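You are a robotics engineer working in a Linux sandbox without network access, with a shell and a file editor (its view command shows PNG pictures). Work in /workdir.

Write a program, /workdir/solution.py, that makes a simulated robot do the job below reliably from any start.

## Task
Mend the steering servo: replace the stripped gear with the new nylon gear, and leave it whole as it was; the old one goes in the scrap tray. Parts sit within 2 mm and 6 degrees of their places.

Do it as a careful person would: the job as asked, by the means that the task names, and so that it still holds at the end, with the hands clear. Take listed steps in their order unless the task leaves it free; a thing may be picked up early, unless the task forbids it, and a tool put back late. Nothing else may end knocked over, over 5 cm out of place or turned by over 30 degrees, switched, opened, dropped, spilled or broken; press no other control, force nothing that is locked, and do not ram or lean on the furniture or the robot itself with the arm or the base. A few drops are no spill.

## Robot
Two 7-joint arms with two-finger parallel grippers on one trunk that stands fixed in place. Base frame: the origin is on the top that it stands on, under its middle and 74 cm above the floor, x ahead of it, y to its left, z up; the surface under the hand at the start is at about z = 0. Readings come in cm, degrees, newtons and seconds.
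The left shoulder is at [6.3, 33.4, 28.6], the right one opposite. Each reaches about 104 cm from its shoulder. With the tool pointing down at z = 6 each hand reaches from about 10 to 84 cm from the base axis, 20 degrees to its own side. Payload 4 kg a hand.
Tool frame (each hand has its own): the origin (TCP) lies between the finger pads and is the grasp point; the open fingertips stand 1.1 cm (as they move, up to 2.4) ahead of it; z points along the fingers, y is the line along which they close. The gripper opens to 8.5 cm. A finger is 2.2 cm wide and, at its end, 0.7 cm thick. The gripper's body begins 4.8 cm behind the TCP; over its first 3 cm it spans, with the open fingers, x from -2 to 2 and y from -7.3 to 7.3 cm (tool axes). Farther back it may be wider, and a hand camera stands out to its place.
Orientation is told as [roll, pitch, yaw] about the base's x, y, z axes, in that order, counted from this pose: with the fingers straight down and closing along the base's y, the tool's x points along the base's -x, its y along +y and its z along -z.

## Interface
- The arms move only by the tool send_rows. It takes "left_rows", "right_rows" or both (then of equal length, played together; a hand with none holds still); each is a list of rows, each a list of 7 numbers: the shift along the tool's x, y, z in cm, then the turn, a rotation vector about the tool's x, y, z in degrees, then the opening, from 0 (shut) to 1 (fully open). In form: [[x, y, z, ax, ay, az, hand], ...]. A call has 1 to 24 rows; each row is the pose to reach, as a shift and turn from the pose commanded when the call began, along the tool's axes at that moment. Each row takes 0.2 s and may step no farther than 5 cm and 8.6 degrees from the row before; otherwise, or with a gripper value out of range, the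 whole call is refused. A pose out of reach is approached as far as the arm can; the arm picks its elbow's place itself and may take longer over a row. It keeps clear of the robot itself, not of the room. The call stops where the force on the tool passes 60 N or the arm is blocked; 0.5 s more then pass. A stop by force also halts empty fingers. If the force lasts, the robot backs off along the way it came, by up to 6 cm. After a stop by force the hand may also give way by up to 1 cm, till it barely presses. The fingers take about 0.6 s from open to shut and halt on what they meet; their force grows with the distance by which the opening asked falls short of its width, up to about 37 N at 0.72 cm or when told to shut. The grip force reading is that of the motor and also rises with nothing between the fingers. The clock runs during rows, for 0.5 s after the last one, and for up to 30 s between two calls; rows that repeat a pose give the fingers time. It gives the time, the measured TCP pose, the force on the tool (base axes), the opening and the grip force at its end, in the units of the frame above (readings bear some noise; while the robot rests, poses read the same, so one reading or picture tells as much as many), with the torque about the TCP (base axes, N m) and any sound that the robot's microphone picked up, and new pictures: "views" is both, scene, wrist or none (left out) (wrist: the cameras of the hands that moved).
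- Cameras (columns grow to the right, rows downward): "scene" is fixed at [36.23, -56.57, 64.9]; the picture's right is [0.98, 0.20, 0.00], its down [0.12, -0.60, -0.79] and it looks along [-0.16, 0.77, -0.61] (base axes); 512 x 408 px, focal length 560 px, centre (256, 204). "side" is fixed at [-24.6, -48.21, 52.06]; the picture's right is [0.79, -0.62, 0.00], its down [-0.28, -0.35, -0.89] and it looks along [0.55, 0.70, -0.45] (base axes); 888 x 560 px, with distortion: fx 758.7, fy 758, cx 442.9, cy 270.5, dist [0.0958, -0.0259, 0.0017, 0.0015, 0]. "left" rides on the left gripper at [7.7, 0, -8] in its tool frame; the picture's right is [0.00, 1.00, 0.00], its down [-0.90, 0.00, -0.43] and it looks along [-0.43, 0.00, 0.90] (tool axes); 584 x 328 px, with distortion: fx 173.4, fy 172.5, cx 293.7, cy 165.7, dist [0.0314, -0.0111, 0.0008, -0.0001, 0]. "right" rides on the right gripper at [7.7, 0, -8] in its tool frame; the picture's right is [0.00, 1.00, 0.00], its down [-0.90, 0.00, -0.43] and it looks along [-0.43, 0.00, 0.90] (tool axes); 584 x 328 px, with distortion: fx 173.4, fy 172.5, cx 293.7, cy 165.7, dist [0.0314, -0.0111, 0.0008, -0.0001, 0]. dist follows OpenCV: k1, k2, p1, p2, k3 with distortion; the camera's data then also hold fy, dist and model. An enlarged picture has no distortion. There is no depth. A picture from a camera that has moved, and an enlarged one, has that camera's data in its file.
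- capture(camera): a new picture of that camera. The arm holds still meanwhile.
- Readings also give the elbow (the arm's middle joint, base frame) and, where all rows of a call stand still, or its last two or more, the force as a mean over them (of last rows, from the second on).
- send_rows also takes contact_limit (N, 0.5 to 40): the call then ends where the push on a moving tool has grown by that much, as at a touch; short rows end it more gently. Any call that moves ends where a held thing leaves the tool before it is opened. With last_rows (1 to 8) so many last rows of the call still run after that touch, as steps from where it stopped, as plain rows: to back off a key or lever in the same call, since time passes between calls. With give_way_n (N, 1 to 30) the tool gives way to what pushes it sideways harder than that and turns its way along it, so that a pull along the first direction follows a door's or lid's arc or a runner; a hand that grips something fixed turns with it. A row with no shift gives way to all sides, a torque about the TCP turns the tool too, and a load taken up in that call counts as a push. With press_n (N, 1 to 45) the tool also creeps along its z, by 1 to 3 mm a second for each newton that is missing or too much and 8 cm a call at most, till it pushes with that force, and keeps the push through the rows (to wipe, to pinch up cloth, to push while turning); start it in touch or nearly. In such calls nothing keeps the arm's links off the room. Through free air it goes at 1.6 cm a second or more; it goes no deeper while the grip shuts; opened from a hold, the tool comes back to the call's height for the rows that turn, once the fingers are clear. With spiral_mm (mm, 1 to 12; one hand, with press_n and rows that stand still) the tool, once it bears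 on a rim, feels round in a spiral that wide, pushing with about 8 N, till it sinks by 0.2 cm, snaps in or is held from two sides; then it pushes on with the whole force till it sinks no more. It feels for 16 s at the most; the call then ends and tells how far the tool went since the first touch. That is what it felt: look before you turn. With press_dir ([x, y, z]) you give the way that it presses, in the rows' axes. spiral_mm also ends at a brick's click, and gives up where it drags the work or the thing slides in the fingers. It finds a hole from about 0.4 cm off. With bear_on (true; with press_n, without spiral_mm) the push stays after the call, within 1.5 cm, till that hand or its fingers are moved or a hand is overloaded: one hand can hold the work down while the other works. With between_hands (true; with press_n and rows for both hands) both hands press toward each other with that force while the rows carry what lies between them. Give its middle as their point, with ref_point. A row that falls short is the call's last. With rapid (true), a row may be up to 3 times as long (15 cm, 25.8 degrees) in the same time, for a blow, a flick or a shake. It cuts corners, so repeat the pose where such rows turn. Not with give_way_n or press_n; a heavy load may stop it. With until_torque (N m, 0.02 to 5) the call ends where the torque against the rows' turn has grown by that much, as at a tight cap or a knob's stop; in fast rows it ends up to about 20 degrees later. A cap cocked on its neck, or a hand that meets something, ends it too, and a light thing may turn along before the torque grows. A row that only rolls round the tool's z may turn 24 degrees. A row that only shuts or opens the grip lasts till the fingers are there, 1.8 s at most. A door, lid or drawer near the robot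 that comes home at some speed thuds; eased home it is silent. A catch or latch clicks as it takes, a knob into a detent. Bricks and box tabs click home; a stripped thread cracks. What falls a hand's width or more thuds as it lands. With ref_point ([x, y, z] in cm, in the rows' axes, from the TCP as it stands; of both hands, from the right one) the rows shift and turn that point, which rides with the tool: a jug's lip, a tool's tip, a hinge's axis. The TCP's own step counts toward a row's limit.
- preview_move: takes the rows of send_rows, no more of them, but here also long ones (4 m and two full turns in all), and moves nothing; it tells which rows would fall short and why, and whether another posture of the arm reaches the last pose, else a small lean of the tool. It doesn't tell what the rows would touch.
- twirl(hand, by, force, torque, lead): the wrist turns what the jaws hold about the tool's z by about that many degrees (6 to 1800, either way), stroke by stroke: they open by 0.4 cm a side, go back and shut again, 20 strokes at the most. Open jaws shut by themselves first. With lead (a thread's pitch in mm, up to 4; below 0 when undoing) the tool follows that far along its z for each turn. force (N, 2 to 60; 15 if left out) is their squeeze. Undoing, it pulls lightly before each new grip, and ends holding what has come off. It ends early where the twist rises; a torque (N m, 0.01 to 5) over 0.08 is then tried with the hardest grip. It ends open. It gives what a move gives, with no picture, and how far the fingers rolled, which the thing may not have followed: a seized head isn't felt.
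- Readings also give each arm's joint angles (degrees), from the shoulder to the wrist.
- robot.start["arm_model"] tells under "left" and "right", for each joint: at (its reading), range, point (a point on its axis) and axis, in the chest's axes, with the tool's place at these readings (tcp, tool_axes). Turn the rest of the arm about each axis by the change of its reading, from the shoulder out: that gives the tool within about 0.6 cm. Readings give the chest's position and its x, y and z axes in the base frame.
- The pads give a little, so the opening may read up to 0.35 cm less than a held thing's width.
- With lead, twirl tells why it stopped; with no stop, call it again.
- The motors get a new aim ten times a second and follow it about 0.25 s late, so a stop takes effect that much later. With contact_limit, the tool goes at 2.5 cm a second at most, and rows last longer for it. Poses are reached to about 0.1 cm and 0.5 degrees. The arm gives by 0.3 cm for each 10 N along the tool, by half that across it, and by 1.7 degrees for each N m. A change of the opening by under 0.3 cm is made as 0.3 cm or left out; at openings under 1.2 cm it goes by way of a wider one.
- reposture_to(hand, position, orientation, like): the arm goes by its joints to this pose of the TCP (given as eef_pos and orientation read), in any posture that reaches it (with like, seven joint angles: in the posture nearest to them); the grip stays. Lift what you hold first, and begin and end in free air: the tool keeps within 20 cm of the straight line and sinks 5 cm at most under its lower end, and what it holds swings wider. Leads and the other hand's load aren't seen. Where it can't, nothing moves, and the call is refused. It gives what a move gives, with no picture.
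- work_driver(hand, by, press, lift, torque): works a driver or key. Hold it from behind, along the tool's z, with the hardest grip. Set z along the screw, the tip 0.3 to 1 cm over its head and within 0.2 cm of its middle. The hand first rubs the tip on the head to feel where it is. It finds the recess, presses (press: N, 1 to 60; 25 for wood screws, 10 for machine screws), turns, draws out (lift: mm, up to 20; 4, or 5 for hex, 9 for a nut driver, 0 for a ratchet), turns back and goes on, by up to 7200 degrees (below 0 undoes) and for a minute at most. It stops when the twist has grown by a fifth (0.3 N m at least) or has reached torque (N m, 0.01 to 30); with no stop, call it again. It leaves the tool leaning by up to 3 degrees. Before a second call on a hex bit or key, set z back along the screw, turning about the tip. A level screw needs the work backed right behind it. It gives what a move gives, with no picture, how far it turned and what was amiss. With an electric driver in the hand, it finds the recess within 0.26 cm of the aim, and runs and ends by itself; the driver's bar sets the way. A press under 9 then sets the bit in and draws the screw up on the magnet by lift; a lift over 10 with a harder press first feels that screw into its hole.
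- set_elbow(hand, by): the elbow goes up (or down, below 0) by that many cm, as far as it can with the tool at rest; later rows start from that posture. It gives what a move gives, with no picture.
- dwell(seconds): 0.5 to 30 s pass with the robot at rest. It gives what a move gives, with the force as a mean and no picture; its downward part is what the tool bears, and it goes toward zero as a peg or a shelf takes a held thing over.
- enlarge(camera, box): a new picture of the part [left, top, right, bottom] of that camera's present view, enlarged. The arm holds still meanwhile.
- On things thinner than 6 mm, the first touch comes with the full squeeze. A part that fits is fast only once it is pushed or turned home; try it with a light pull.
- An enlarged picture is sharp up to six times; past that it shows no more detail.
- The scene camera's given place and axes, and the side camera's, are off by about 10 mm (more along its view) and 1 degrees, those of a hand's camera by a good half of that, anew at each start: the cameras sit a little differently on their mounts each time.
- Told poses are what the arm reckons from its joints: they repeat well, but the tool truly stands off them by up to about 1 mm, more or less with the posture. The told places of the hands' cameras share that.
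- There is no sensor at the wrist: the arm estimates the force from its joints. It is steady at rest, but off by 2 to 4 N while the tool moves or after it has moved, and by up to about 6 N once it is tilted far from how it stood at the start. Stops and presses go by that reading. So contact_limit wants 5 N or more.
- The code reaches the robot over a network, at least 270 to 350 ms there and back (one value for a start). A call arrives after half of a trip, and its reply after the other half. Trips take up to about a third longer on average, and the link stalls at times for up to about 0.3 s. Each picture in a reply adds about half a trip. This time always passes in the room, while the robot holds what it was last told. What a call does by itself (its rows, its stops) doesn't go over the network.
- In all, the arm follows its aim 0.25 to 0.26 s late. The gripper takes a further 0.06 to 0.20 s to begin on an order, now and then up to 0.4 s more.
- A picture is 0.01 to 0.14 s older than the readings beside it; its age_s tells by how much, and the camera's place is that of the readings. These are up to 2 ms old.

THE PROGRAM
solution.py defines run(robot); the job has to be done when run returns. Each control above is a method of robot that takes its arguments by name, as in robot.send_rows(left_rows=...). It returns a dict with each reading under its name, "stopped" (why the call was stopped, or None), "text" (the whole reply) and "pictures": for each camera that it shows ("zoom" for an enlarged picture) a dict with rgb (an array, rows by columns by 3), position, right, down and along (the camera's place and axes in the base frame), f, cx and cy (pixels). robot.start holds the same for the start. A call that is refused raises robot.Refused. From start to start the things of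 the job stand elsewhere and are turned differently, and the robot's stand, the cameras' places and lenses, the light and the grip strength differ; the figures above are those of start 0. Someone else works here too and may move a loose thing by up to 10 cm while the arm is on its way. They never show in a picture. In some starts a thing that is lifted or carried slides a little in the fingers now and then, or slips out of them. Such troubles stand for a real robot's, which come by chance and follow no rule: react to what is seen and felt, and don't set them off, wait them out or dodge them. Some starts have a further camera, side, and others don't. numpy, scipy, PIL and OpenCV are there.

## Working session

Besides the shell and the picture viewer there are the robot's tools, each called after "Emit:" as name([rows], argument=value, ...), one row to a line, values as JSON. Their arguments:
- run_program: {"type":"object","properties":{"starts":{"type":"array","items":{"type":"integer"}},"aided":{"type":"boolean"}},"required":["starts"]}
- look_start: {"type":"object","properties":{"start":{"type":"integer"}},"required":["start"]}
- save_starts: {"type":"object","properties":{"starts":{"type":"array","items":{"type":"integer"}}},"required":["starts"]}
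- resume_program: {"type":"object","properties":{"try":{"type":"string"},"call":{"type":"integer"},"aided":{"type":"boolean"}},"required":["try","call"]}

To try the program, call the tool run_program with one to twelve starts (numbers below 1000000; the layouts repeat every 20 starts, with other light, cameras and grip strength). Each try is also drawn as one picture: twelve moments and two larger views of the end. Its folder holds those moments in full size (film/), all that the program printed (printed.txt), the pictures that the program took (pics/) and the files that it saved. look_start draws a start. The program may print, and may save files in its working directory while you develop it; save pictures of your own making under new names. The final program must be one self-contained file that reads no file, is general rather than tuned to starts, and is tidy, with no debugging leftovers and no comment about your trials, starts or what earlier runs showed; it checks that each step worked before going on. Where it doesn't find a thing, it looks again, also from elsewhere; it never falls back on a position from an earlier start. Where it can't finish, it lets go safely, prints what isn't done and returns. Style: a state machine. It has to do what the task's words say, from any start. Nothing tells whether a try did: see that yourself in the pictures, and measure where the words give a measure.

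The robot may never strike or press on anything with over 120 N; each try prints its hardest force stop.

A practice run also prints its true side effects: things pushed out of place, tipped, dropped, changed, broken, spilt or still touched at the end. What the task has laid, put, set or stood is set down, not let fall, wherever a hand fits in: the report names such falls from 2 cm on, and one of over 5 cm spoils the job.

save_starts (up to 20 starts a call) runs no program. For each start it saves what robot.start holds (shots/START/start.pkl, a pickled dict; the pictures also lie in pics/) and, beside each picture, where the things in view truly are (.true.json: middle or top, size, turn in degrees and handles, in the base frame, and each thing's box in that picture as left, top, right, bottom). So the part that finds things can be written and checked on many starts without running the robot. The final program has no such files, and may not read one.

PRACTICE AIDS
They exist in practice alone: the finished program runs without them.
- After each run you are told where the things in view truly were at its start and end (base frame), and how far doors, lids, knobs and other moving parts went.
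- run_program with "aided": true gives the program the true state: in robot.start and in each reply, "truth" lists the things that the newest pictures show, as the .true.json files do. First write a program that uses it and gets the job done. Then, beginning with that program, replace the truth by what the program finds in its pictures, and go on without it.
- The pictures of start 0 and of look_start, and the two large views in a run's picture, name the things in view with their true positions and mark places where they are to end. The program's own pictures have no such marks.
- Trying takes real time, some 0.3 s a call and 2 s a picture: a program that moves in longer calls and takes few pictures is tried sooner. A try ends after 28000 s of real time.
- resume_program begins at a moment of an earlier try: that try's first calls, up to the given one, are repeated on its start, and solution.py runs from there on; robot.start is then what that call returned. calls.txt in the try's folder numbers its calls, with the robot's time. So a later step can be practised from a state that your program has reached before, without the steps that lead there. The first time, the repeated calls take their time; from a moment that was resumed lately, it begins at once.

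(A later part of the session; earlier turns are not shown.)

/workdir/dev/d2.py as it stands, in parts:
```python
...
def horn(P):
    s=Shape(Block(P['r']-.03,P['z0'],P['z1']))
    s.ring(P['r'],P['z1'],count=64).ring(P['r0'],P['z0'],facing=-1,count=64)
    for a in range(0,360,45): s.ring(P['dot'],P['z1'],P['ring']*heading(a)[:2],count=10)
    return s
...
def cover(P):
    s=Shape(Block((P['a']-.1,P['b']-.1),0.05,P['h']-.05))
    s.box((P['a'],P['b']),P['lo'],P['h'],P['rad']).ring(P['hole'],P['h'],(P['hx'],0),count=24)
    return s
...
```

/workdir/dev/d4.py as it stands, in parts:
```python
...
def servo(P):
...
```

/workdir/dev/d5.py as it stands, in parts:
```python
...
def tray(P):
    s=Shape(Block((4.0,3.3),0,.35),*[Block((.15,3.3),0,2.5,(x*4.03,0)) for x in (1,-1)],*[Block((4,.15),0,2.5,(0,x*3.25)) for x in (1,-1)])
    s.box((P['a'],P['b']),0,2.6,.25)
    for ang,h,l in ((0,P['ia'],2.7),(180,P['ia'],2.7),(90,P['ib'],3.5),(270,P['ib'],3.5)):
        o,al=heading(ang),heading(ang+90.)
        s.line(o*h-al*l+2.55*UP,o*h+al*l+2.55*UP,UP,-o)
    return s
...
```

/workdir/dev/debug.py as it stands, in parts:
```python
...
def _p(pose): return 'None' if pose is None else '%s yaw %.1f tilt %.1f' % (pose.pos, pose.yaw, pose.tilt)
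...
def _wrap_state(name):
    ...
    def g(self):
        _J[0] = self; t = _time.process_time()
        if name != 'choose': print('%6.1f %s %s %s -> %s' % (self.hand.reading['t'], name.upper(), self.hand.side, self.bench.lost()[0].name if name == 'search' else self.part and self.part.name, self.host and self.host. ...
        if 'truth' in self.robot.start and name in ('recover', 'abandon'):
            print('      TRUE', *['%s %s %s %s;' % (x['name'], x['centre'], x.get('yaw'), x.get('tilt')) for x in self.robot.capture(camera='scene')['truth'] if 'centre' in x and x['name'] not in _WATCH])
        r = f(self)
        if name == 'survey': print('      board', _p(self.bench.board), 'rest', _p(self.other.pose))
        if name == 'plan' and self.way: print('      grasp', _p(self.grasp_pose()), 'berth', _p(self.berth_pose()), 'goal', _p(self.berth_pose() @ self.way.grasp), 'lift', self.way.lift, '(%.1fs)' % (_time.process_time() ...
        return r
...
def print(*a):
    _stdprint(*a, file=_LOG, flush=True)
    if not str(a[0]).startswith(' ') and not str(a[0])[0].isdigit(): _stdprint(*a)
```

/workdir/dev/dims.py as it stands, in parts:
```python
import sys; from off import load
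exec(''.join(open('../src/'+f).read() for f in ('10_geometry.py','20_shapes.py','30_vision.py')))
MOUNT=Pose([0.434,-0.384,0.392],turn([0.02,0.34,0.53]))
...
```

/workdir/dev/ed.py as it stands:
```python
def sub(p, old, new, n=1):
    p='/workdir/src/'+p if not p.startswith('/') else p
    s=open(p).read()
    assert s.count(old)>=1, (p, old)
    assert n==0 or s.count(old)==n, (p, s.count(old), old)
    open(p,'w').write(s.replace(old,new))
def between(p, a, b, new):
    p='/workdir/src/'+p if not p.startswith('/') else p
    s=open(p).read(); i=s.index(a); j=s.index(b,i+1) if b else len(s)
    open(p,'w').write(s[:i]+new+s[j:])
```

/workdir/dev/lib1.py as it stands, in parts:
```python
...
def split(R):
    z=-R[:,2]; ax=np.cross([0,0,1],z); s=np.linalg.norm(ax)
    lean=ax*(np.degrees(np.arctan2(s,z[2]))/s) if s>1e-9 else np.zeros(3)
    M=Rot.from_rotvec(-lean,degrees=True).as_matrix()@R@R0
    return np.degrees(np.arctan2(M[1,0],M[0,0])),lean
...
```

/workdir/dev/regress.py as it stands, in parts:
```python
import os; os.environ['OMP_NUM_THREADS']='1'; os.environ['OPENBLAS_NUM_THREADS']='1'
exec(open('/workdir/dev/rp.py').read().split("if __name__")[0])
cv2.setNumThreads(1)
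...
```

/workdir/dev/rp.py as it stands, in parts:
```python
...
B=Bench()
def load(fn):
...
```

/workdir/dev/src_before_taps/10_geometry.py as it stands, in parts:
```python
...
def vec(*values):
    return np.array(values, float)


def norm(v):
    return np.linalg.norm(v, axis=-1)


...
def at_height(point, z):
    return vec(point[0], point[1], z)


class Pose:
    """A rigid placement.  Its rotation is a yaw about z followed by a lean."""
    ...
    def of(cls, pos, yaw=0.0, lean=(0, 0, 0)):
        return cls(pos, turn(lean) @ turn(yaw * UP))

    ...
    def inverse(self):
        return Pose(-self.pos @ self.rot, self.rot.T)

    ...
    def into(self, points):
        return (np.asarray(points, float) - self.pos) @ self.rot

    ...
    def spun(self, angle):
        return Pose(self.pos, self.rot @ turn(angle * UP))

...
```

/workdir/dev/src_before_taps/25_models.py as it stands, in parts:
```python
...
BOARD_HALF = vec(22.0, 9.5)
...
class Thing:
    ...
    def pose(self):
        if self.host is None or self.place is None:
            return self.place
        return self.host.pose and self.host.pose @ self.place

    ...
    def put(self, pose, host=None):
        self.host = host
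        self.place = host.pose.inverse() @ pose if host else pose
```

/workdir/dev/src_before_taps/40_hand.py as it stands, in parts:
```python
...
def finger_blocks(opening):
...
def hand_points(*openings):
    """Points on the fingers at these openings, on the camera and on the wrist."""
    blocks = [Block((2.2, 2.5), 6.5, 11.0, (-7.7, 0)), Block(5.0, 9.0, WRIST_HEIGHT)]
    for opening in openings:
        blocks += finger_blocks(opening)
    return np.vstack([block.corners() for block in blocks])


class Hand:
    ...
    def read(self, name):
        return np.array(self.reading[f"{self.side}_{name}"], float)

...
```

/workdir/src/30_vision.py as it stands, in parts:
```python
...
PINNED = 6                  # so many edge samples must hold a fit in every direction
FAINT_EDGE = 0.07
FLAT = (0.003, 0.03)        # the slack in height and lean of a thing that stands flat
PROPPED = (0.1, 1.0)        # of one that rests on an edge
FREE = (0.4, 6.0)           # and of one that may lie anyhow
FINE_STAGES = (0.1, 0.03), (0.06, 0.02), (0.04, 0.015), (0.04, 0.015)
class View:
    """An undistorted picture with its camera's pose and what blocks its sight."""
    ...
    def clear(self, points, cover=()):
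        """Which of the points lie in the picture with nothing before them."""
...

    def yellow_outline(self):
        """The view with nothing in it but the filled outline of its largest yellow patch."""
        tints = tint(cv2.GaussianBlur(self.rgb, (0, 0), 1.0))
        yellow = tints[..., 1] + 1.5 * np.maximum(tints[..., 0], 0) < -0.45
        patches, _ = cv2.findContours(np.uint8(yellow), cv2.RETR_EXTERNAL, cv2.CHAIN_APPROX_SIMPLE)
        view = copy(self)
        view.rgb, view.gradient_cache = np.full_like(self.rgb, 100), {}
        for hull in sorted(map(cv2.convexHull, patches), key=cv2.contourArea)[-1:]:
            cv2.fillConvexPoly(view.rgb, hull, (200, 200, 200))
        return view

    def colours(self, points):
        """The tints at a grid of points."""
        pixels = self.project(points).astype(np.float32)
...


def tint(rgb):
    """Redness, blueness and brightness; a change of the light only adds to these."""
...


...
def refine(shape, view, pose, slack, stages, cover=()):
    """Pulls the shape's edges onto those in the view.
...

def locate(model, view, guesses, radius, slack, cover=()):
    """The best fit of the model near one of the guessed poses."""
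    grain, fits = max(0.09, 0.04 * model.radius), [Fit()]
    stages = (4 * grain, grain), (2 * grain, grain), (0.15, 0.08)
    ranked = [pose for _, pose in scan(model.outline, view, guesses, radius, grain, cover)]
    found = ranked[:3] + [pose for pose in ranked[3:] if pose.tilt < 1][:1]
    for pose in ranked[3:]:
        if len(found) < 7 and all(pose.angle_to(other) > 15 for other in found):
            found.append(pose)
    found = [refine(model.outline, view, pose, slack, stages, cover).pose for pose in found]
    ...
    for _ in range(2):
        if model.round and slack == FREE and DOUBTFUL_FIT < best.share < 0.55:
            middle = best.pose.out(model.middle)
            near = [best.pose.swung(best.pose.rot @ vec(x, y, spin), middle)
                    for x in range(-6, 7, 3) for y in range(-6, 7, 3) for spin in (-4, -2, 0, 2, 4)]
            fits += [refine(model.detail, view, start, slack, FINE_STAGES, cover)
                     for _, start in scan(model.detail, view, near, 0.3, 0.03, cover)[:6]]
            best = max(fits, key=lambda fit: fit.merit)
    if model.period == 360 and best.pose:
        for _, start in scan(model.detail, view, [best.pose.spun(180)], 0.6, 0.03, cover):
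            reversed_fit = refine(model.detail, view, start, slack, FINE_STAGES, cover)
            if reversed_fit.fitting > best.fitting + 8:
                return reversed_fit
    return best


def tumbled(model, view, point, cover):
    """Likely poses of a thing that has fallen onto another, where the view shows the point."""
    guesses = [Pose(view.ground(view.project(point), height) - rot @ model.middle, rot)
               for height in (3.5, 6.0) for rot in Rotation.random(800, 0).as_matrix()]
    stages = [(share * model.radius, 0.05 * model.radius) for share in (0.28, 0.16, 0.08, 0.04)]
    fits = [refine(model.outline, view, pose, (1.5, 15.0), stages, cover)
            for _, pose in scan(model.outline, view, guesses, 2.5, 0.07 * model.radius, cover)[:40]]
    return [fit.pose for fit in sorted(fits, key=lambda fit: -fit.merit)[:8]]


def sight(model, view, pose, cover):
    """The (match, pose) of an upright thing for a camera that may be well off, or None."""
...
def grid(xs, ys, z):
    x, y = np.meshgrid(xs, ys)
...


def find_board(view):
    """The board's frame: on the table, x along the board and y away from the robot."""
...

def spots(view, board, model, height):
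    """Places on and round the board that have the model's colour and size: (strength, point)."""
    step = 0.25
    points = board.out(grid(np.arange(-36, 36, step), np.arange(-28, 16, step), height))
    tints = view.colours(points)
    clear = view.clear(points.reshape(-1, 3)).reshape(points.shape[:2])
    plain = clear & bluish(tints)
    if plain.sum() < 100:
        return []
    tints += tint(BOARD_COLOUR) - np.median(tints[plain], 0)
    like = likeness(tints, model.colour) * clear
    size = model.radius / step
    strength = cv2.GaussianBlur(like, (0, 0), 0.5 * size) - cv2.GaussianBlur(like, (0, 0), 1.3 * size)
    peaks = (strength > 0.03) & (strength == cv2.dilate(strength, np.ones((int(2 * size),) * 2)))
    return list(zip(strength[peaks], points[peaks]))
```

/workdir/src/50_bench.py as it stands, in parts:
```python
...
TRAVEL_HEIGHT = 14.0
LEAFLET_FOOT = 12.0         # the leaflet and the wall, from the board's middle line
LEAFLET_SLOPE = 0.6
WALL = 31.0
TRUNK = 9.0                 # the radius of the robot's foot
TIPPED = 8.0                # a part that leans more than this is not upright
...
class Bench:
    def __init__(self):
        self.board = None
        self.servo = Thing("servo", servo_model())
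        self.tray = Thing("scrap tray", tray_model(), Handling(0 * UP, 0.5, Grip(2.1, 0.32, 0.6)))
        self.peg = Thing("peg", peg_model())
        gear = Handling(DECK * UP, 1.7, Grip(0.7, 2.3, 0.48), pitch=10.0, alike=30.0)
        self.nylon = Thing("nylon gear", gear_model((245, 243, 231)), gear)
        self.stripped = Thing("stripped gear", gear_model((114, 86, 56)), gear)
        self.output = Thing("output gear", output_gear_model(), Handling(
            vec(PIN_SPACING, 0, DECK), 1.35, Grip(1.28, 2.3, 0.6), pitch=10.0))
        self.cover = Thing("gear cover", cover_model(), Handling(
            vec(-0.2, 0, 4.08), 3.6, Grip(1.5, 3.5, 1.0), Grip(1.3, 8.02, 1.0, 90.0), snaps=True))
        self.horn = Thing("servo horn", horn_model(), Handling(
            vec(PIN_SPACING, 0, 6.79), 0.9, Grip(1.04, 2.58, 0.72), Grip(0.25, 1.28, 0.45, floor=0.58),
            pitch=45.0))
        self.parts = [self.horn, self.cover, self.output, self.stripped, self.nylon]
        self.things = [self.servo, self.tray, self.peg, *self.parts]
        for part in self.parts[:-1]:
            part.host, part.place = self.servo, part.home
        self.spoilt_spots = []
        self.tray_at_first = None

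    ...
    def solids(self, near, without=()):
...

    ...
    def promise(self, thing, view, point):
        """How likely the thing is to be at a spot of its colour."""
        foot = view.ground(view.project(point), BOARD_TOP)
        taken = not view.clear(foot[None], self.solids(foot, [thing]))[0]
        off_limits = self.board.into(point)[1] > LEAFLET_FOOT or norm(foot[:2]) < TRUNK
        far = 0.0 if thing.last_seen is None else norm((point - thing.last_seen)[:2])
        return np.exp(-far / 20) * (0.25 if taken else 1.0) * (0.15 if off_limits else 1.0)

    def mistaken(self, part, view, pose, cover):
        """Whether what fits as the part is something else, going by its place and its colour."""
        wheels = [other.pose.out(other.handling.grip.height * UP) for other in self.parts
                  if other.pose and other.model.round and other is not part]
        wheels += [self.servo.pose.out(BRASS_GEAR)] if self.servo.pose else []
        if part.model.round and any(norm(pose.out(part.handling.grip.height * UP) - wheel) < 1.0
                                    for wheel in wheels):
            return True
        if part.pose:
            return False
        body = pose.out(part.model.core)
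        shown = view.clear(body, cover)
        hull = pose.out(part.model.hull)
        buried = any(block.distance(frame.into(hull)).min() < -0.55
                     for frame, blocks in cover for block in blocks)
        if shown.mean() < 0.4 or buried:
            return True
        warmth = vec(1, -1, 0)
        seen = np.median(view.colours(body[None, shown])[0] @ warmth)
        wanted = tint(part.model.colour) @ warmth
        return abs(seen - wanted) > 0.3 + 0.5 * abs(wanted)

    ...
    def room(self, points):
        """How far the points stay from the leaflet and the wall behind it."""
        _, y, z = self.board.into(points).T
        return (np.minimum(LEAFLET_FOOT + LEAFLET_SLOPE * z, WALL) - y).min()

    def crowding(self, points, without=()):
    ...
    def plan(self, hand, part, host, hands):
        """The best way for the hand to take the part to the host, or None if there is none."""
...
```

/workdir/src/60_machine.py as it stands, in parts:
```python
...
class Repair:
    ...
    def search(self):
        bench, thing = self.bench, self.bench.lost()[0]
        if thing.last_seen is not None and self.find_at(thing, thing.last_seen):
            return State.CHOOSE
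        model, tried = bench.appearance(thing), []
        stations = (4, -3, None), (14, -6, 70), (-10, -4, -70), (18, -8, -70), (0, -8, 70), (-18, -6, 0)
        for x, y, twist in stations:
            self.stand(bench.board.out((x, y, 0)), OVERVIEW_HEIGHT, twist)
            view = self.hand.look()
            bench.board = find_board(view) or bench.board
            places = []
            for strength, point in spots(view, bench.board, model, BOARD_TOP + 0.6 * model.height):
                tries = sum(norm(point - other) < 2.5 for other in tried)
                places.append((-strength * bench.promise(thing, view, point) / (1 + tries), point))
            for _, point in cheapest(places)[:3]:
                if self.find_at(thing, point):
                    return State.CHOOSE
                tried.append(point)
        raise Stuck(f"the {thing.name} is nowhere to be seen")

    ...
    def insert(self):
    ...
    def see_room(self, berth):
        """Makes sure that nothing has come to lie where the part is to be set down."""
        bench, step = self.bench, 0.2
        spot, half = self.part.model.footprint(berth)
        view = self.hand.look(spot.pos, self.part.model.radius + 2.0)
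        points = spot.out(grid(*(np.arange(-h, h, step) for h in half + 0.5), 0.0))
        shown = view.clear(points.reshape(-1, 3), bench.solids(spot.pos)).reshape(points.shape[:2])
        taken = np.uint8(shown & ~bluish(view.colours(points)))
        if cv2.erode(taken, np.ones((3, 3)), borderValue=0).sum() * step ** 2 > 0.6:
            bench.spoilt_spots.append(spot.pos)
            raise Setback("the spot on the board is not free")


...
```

```bash
cd /workdir && python - <<'E'
import sys; sys.path.insert(0,'/workdir/dev')
from ed import *
sub('30_vision.py','''def locate(model, view, guesses, radius, slack, cover=()):
    """The best fit of the model near one of the guessed poses."""''','''def best_fit(model, view, guesses, radius, slack, cover):
    """The best fit of the model near one of the guessed poses."""''')
between('30_vision.py','    if model.period == 360 and best.pose:','def tumbled','''    return best


def locate(model, view, guesses, radius, slack, cover=()):
    """The best fit, or for a thing whose ends look much alike, its reverse if that is better."""
    fit = best_fit(model, view, guesses, radius, slack, cover)
    if model.period == 360 and fit.pose:
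        reverse = best_fit(model, view, [fit.pose.spun(180)], 1.0, slack, cover)
        if reverse.fitting > fit.fitting + 8:
            return reverse
    return fit


''')
E
python dev/rp.py runs/029_start141/L00[1-7].pkl; nproc; time python dev/regress.py 029_ 027_
```

```text
/029_start141/L001.pkl servo n 60 was 0.67 [35.06 23.35  1.55] yaw 16.0 tilt 1.7 | now 0.67 [35.06 23.35  1.55] yaw 16.0 tilt 1.7 0.6s
/029_start141/L002.pkl servo n 3 was 0.54 [35.08 23.48  1.57] yaw 16.2 tilt 0.2 | now 0.71 [34.74 23.37  1.54] yaw -163.7 tilt 0.5 0.3s
/029_start141/L003.pkl servo n 3 was 0.54 [35.09 23.62  1.11] yaw 16.2 tilt 0.2 | now 0.71 [34.74 23.51  1.08] yaw -163.7 tilt 0.5 0.3s
/029_start141/L004.pkl servo n 3 was 0.46 [34.59 24.2   1.23] yaw 15.8 tilt 2.6 | now 0.78 [34.45 24.07  1.11] yaw -163.9 tilt 0.3 0.3s
/029_start141/L005.pkl servo n 3 was 0.55 [35.6  24.09  1.02] yaw 16.2 tilt 1.5 | now 0.71 [35.25 23.99  0.98] yaw -163.7 tilt 1.9 0.3s
/029_start141/L006.pkl servo n 3 was 0.46 [35.41 24.02  1.12] yaw 15.7 tilt 1.2 | now 0.79 [35.28 23.89  1.  ] yaw -163.9 tilt 1.5 0.3s
/029_start141/L007.pkl servo n 3 was 0.80 [35.07 23.97  0.93] yaw -163.9 tilt 1.6 | now 0.76 [35.06 23.99  0.97] yaw -163.8 tilt 1.5 0.2s
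2
('gear cover', False) 135 was 0.85 now 0.85 min 0.47 dd50 0.000 dd95 0.000
('gear cover', True) 83 was 0.82 now 0.82 min 0.47 dd50 0.000 dd95 0.000
('nylon gear', False) 104 was 0.87 now 0.87 min 0.47 dd50 0.000 dd95 0.000
('nylon gear', True) 52 was 0.76 now 0.76 min 0.58 dd50 0.000 dd95 0.000
('output gear', False) 119 was 0.83 now 0.83 min 0.48 dd50 0.000 dd95 0.000
('output gear', True) 82 was 0.76 now 0.76 min 0.67 dd50 0.000 dd95 0.000
('servo', False) 692 was 0.74 now 0.74 min 0.46 dd50 0.000 dd95 0.000
('servo horn', False) 114 was 0.90 now 0.90 min 0.47 dd50 0.000 dd95 0.000
('servo horn', True) 79 was 0.88 now 0.88 min 0.83 dd50 0.000 dd95 0.000
('stripped gear', False) 87 was 0.67 now 0.67 min 0.42 dd50 0.000 dd95 0.000
('stripped gear', True) 49 was 0.70 now 0.70 min 0.63 dd50 0.000 dd95 0.000
029_start141/L002 servo  3 0.54 -> 0.71 dd 0.39 da 0.5 [34.74 23.37  1.54] yaw -163.7 tilt 0.5
029_start141/L003 servo  3 0.54 -> 0.71 dd 0.39 da 0.5 [34.74 23.51  1.08] yaw -163.7 tilt 0.5
029_start141/L004 servo  3 0.46 -> 0.78 dd 0.29 da 2.6 [34.45 24.07  1.11] yaw -163.9 tilt 0.3
029_start141/L005 servo  3 0.55 -> 0.71 dd 0.39 da 0.5 [35.25 23.99  0.98] yaw -163.7 tilt 1.9
029_start141/L006 servo  3 0.46 -> 0.79 dd 0.29 da 2.6 [35.28 23.89  1.  ] yaw -163.9 tilt 1.5
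027_start101/L028 gear cover H 1 0.52 -> 0.62 dd 0.40 da 3.8 [32.48 25.41 10.52] yaw 100.2 tilt 0.8
real	3m18.260s
user	6m21.232s
sys	0m11.070s
```

```bash
cd /workdir && cat > /tmp/t.py <<'E'
import os; os.environ['OMP_NUM_THREADS']='1'; os.environ['OPENBLAS_NUM_THREADS']='1'
exec(open('/workdir/dev/rp.py').read().split("if __name__")[0])
cv2.setNumThreads(1)
from multiprocessing import Pool
def one(fn):
    d=load(fn)
    if d['name']!='servo' or d['slack']!=FLAT or d['share']<0.42: return None
    m,v,r=d['model'],d['view'],d['result']
    f0=refine(m.detail,v,r,FLAT,FINE_STAGES[2:],d['cover'])
    F=[refine(m.detail,v,r@Pose.of((x,y,0),a),FLAT,FINE_STAGES[1:],d['cover']) for x in (-.12,0,.12) for y in (-.12,0,.12) for a in (-.6,.6)]
    b=max(F,key=lambda f:f.merit); o=r.inverse()@b.pose
    return fn[-22:-4],len(d['seated']),f0.share,b.share,o.pos[:2],o.yaw
R=[r for r in Pool(2).map(one,sorted(glob.glob('/workdir/runs/029_*/L*.pkl')),4) if r]
D=np.array([norm(r[4]) for r in R]); print(len(R),np.percentile(D,[50,80,95,100]))
for r in R:
    if norm(r[4])>0.035: print(r[0],r[1],'%.2f %.2f'%r[2:4],r[4],'%.2f'%r[5])
E
python /tmp/t.py
```

```text
170 [0.   0.01 0.03 0.07]
/029_start132/L083 4 0.68 0.70 [ 0.04 -0.01] -0.32
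/029_start134/L057 1 0.59 0.58 [-0.07  0.  ] -0.44
/029_start134/L064 2 0.70 0.65 [-0.04 -0.  ] 0.32
/029_start143/L068 2 0.57 0.61 [-0.04  0.  ] 0.02
```

```bash
cd /workdir && python - <<'E'
import sys; sys.path.insert(0,'/workdir/dev')
from ed import *
sub('30_vision.py','''def spots(view''','''def find_leaflet(view, board):
    """The leaflet's foot, where the bare wood behind the board ends: its y and its slope, or None."""
    step, first = 0.2, BOARD_HALF[1] + 0.7
    along = np.arange(-24.0, 25.0)
    points = board.out(grid(along, np.arange(first, 24, step), 0.0))
    wood = view.colours(points) @ WARMTH > 0.4
    ends = view.shows(points).all(0) & ~wood[-5:].any(0)
    x, y = along[ends], first + step * wood.sum(0)[ends]
    if len(x) < 15:
        return None
    line = least_squares(lambda p: p[0] + p[1] * x - y, (np.median(y), 0), loss="cauchy", f_scale=0.3)
    return line.x if (np.abs(line.fun) < 0.5).sum() >= 15 else None


def spots(view''')
sub('30_vision.py','''    def yellow_outline(self):''','''    def shows(self, points, cover=()):
        """The same for a grid of points."""
        return self.clear(points.reshape(-1, 3), cover).reshape(points.shape[:2])

    def yellow_outline(self):''')
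sub('30_vision.py','''view.clear(points.reshape(-1, 3)).reshape(points.shape[:2])''','''view.shows(points)''')
sub('60_machine.py','''view.clear(points.reshape(-1, 3), bench.solids(spot.pos)).reshape(points.shape[:2])''','''view.shows(points, bench.solids(spot.pos))''')
sub('30_vision.py','''FAINT_EDGE = 0.07
''','''FAINT_EDGE = 0.07
WARMTH = vec(1, -1, 0)      # of a tint: its redness less its blueness
''')
sub('50_bench.py','''        warmth = vec(1, -1, 0)
        seen = np.median(view.colours(body[None, shown])[0] @ warmth)
        wanted = tint(part.model.colour) @ warmth
''','''        seen = np.median(view.colours(body[None, shown])[0] @ WARMTH)
        wanted = tint(part.model.colour) @ WARMTH
''')
E
cat > dev/leaf.py <<'E'
exec(open('/workdir/dev/rp.py').read().split("if __name__")[0])
for d in sorted(glob.glob('/workdir/runs/02[349]_*')):
    s=int(d.split('start')[1])%20; T={}
    for f in glob.glob('/workdir/shots/%d/pics/*.true.json'%s):
        for x in json.load(open(f))['things']: T[x['name']]=x
    out=[]
    for f in sorted(glob.glob(d+'/pics/*_zoom.json')):
        j=json.load(open(f))
        if j['f']>200 or j['position'][2]<33: continue
        j['rgb']=cv2.imread(f[:-4]+'png')[...,::-1].copy(); v=View(j); hp=v.told@(lambda h:h.camera.inverse())(Hand(type('R',(),dict(start=pickle.load(open('/workdir/shots/0/start.pkl','rb')))),'right'))
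        v.cover=[(hp,finger_blocks(8.5))]; b=find_board(v)
        if not b: out.append('noboard'); continue
        L=T['leaflet']; lp=Pose.of((*L['centre'][:2],0),L['yaw']); e=b.into(lp.out([(-20,-9.65,0),(20,-9.65,0)])); sl=(e[1,1]-e[0,1])/(e[1,0]-e[0,0]); y0=e[0,1]-sl*e[0,0]
        r=find_leaflet(v,b); out.append('None' if r is None else '%.1f %.2f'%(r[0]-y0,r[1]-sl))
        if len(out)>4: break
    print(d[14:],'true %.1f %.2f'%(y0,sl),out)
E
python dev/leaf.py
```

```text
023_start100 true 14.2 -0.14 ['-0.9 -0.01', '1.2 -0.00', '1.2 -0.01', '1.1 -0.00']
023_start101 true 13.8 -0.10 ['0.4 0.01', 'None', 'None', 'None']
023_start102 true 16.0 -0.14 ['0.1 0.01', 'None', 'None', 'None']
023_start105 true 14.5 0.06 ['-2.3 -0.15', '-0.8 0.04', 'None', 'None', 'None']
023_start108 true 17.3 0.17 ['-0.5 0.01', '0.4 0.01', '0.4 0.01', '0.4 0.01']
023_start109 true 16.9 0.18 ['0.1 -0.00', '1.2 0.00', '1.2 0.00', '1.2 0.00', 'None']
023_start112 true 17.4 -0.25 ['0.0 0.00', 'None', 'None', 'None']
023_start113 true 16.4 -0.16 ['-4.5 0.01', 'None', 'None', '-6.8 0.15', 'None']
023_start114 true 12.1 0.04 ['-0.0 -0.00', 'None', 'None', 'None']
023_start115 true 12.5 -0.03 ['-0.6 0.00', 'None', 'None', 'None']
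023_start116 true 19.1 -0.25 ['1.1 -0.00', 'None', 'None', 'None']
023_start118 true 18.6 0.13 ['-0.5 -0.02', '-0.1 -0.01', '-0.1 -0.01', '-0.1 -0.01', '-0.2 -0.01']
024_start119 true 17.2 -0.08 ['-0.0 -0.00', 'None', 'None', 'None', 'None']
024_start120 true 14.8 -0.13 ['0.5 -0.02', '0.4 -0.02', '0.4 -0.02', '0.4 -0.02', 'noboard']
024_start121 true 13.4 -0.09 ['-0.0 0.00', 'None', 'None', 'None', 'None']
024_start122 true 15.8 -0.13 ['-0.0 0.00', 'None', 'None', 'None', '-0.5 -0.01']
024_start123 true 13.3 -0.13 ['-0.2 -0.00', '-0.3 -0.01', 'None', 'None', 'None']
024_start124 true 18.3 0.09 ['-0.3 0.02', '0.3 0.01', '0.3 0.01', '0.3 0.01', 'None']
024_start125 true 13.9 0.07 ['-0.3 0.00', '-0.4 0.01', 'None', 'None', 'None']
024_start126 true 16.1 0.00 ['0.3 0.01', 'None', 'None', 'None', 'None']
024_start127 true 14.4 0.03 ['-0.0 0.01', '0.3 0.01', '0.4 0.01', '0.4 0.01', 'noboard', '-0.5 0.01']
024_start128 true 17.7 0.19 ['0.8 0.00', '0.1 -0.00', '0.1 -0.00', '0.0 -0.00', 'None']
024_start130 true 13.5 0.00 ['-0.4 -0.01', 'None', 'None', 'None', 'noboard']
024_start131 true 16.1 -0.13 ['-0.2 0.00', 'None', 'None', 'None', 'noboard']
029_start132 true 16.9 -0.25 ['-0.6 0.02', 'None', 'None', 'None']
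029_start133 true 16.5 -0.17 ['0.5 0.00', '-0.4 0.01', '-0.4 0.01', '-0.4 0.01', 'None']
029_start134 true 13.2 0.03 ['0.7 0.00', 'None', 'None', 'None']
029_start135 true 12.9 -0.03 ['0.0 0.00', 'None', 'None', 'None', '0.2 0.01']
029_start136 true 18.5 -0.23 ['0.1 -0.01', 'None', 'None', 'None']
029_start137 true 14.7 0.08 ['0.0 -0.01', '-0.1 -0.01', '-0.1 -0.01', '-0.0 -0.01']
029_start138 true 18.1 0.12 ['-0.3 -0.00', '0.7 -0.00', '0.7 -0.00', '0.7 -0.01', 'noboard']
029_start139 true 16.7 -0.08 ['-0.0 0.00', 'None', 'None', 'None']
029_start140 true 14.7 -0.14 ['-0.4 -0.00', '0.6 -0.00', '0.5 -0.00', '0.5 -0.00', 'noboard']
029_start141 true 13.3 -0.09 ['0.7 0.00', 'None', '0.5 0.00', '0.5 0.00', '0.5 0.00']
029_start142 true 15.2 -0.13 ['-0.1 0.00', 'None', 'None', 'None']
029_start143 true 14.0 -0.14 ['0.1 0.01', 'None', 'None', 'None', 'noboard', 'noboard']
```

```bash
cd /workdir && python - <<'E'
import sys; sys.path.insert(0,'/workdir/dev')
from ed import *
sub('30_vision.py','''    """The leaflet's foot, where the bare wood behind the board ends: its y and its slope, or None."""''',
'''    """The y and the slope of the leaflet's foot, where the bare wood behind the board ends."""''')
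sub('30_vision.py','''    if len(x) < 15:
        return None
    line = least_squares(lambda p: p[0] + p[1] * x - y, (np.median(y), 0), loss="cauchy", f_scale=0.3)
    return line.x if (np.abs(line.fun) < 0.5).sum() >= 15 else None
''','''    if len(x) >= 15:
        line = least_squares(lambda p: p[0] + p[1] * x - y, (np.median(y), 0),
                             loss="cauchy", f_scale=0.3)
        if (np.abs(line.fun) < 0.5).sum() >= 15:
            return tuple(line.x)
    return first, 0.0
''')
sub('50_bench.py','''LEAFLET_FOOT = 12.0         # the leaflet and the wall, from the board's middle line
LEAFLET_SLOPE = 0.6
WALL = 31.0
''','''LEAFLET_FOOT = 12.0         # the leaflet stands at least so far from the board's middle line
LEAFLET_LEAN = 0.6
WALL = 31.0                 # and the wall so far
''')
sub('50_bench.py','''        self.board = None
''','''        self.board = None
        self.leaflet = 0.0, 0.0
''')
sub('50_bench.py','''        _, y, z = self.board.into(points).T
        return (np.minimum(LEAFLET_FOOT + LEAFLET_SLOPE * z, WALL) - y).min()
''','''        x, y, z = self.board.into(points).T
        foot = np.maximum(self.leaflet[0] + self.leaflet[1] * x - 0.8, LEAFLET_FOOT)
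        return (np.minimum(foot + LEAFLET_LEAN * z, WALL) - y).min()
''')
sub('50_bench.py','''self.board.into(point)[1] > LEAFLET_FOOT or norm(foot[:2]) < TRUNK''','''self.room(at_height(point, 0)) < 0 or norm(foot[:2]) < TRUNK''')
sub('60_machine.py','''            bench.board = find_board(view) or bench.board
''','''            bench.board = find_board(view) or bench.board
            bench.leaflet = max(bench.leaflet, find_leaflet(view, bench.board))
''')
sub('30_vision.py','''np.arange(-28, 16, step)''','''np.arange(-28, 20, step)''')
sub('/workdir/dev/debug.py','''        if name == 'survey':''','''        if name == 'search': print('      leaflet', vec(*self.bench.leaflet))
        if name == 'survey':''')
E
cat > /tmp/t.py <<'E'
exec(open('/workdir/dev/rp.py').read().split("if __name__")[0])
class R: start=pickle.load(open('/workdir/shots/18/start.pkl','rb'))
hand=Hand(R,'right'); hand.reaches=lambda *a:True
d=load('/workdir/runs/029_start138/L073.pkl')
B.board=Pose.of((26.67,0.9,0),-97.3); B.servo.put(Pose.of((24.7,5.4,1.1),-82)); B.tray.put(Pose.of((11.5,-11.2,1.1),177)); B.peg.put(Pose((21.9,-9.6,1.1)))
B.cover.put(Pose.of((31.9,16.5,1.1),-80)); B.horn.put(Pose((22.4,20.8,1.1))); B.output.put(d['result'])
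for lf in ((0,0),(17.8,0.12)):
    B.leaflet=lf; w=B.plan(hand,B.output,None,[hand]); print(lf, w and _p(B.output.pose@w.grasp), w and B.room((B.output.pose@w.grasp).out(hand_points(3.4))))
E
python /tmp/t.py; ./build.sh
```

```text
(0, 0) None None
(17.8, 0.12) [39.32  1.9   2.95] yaw -52.2 tilt 21.0 1.9081197161929495
1985 solution.py
```

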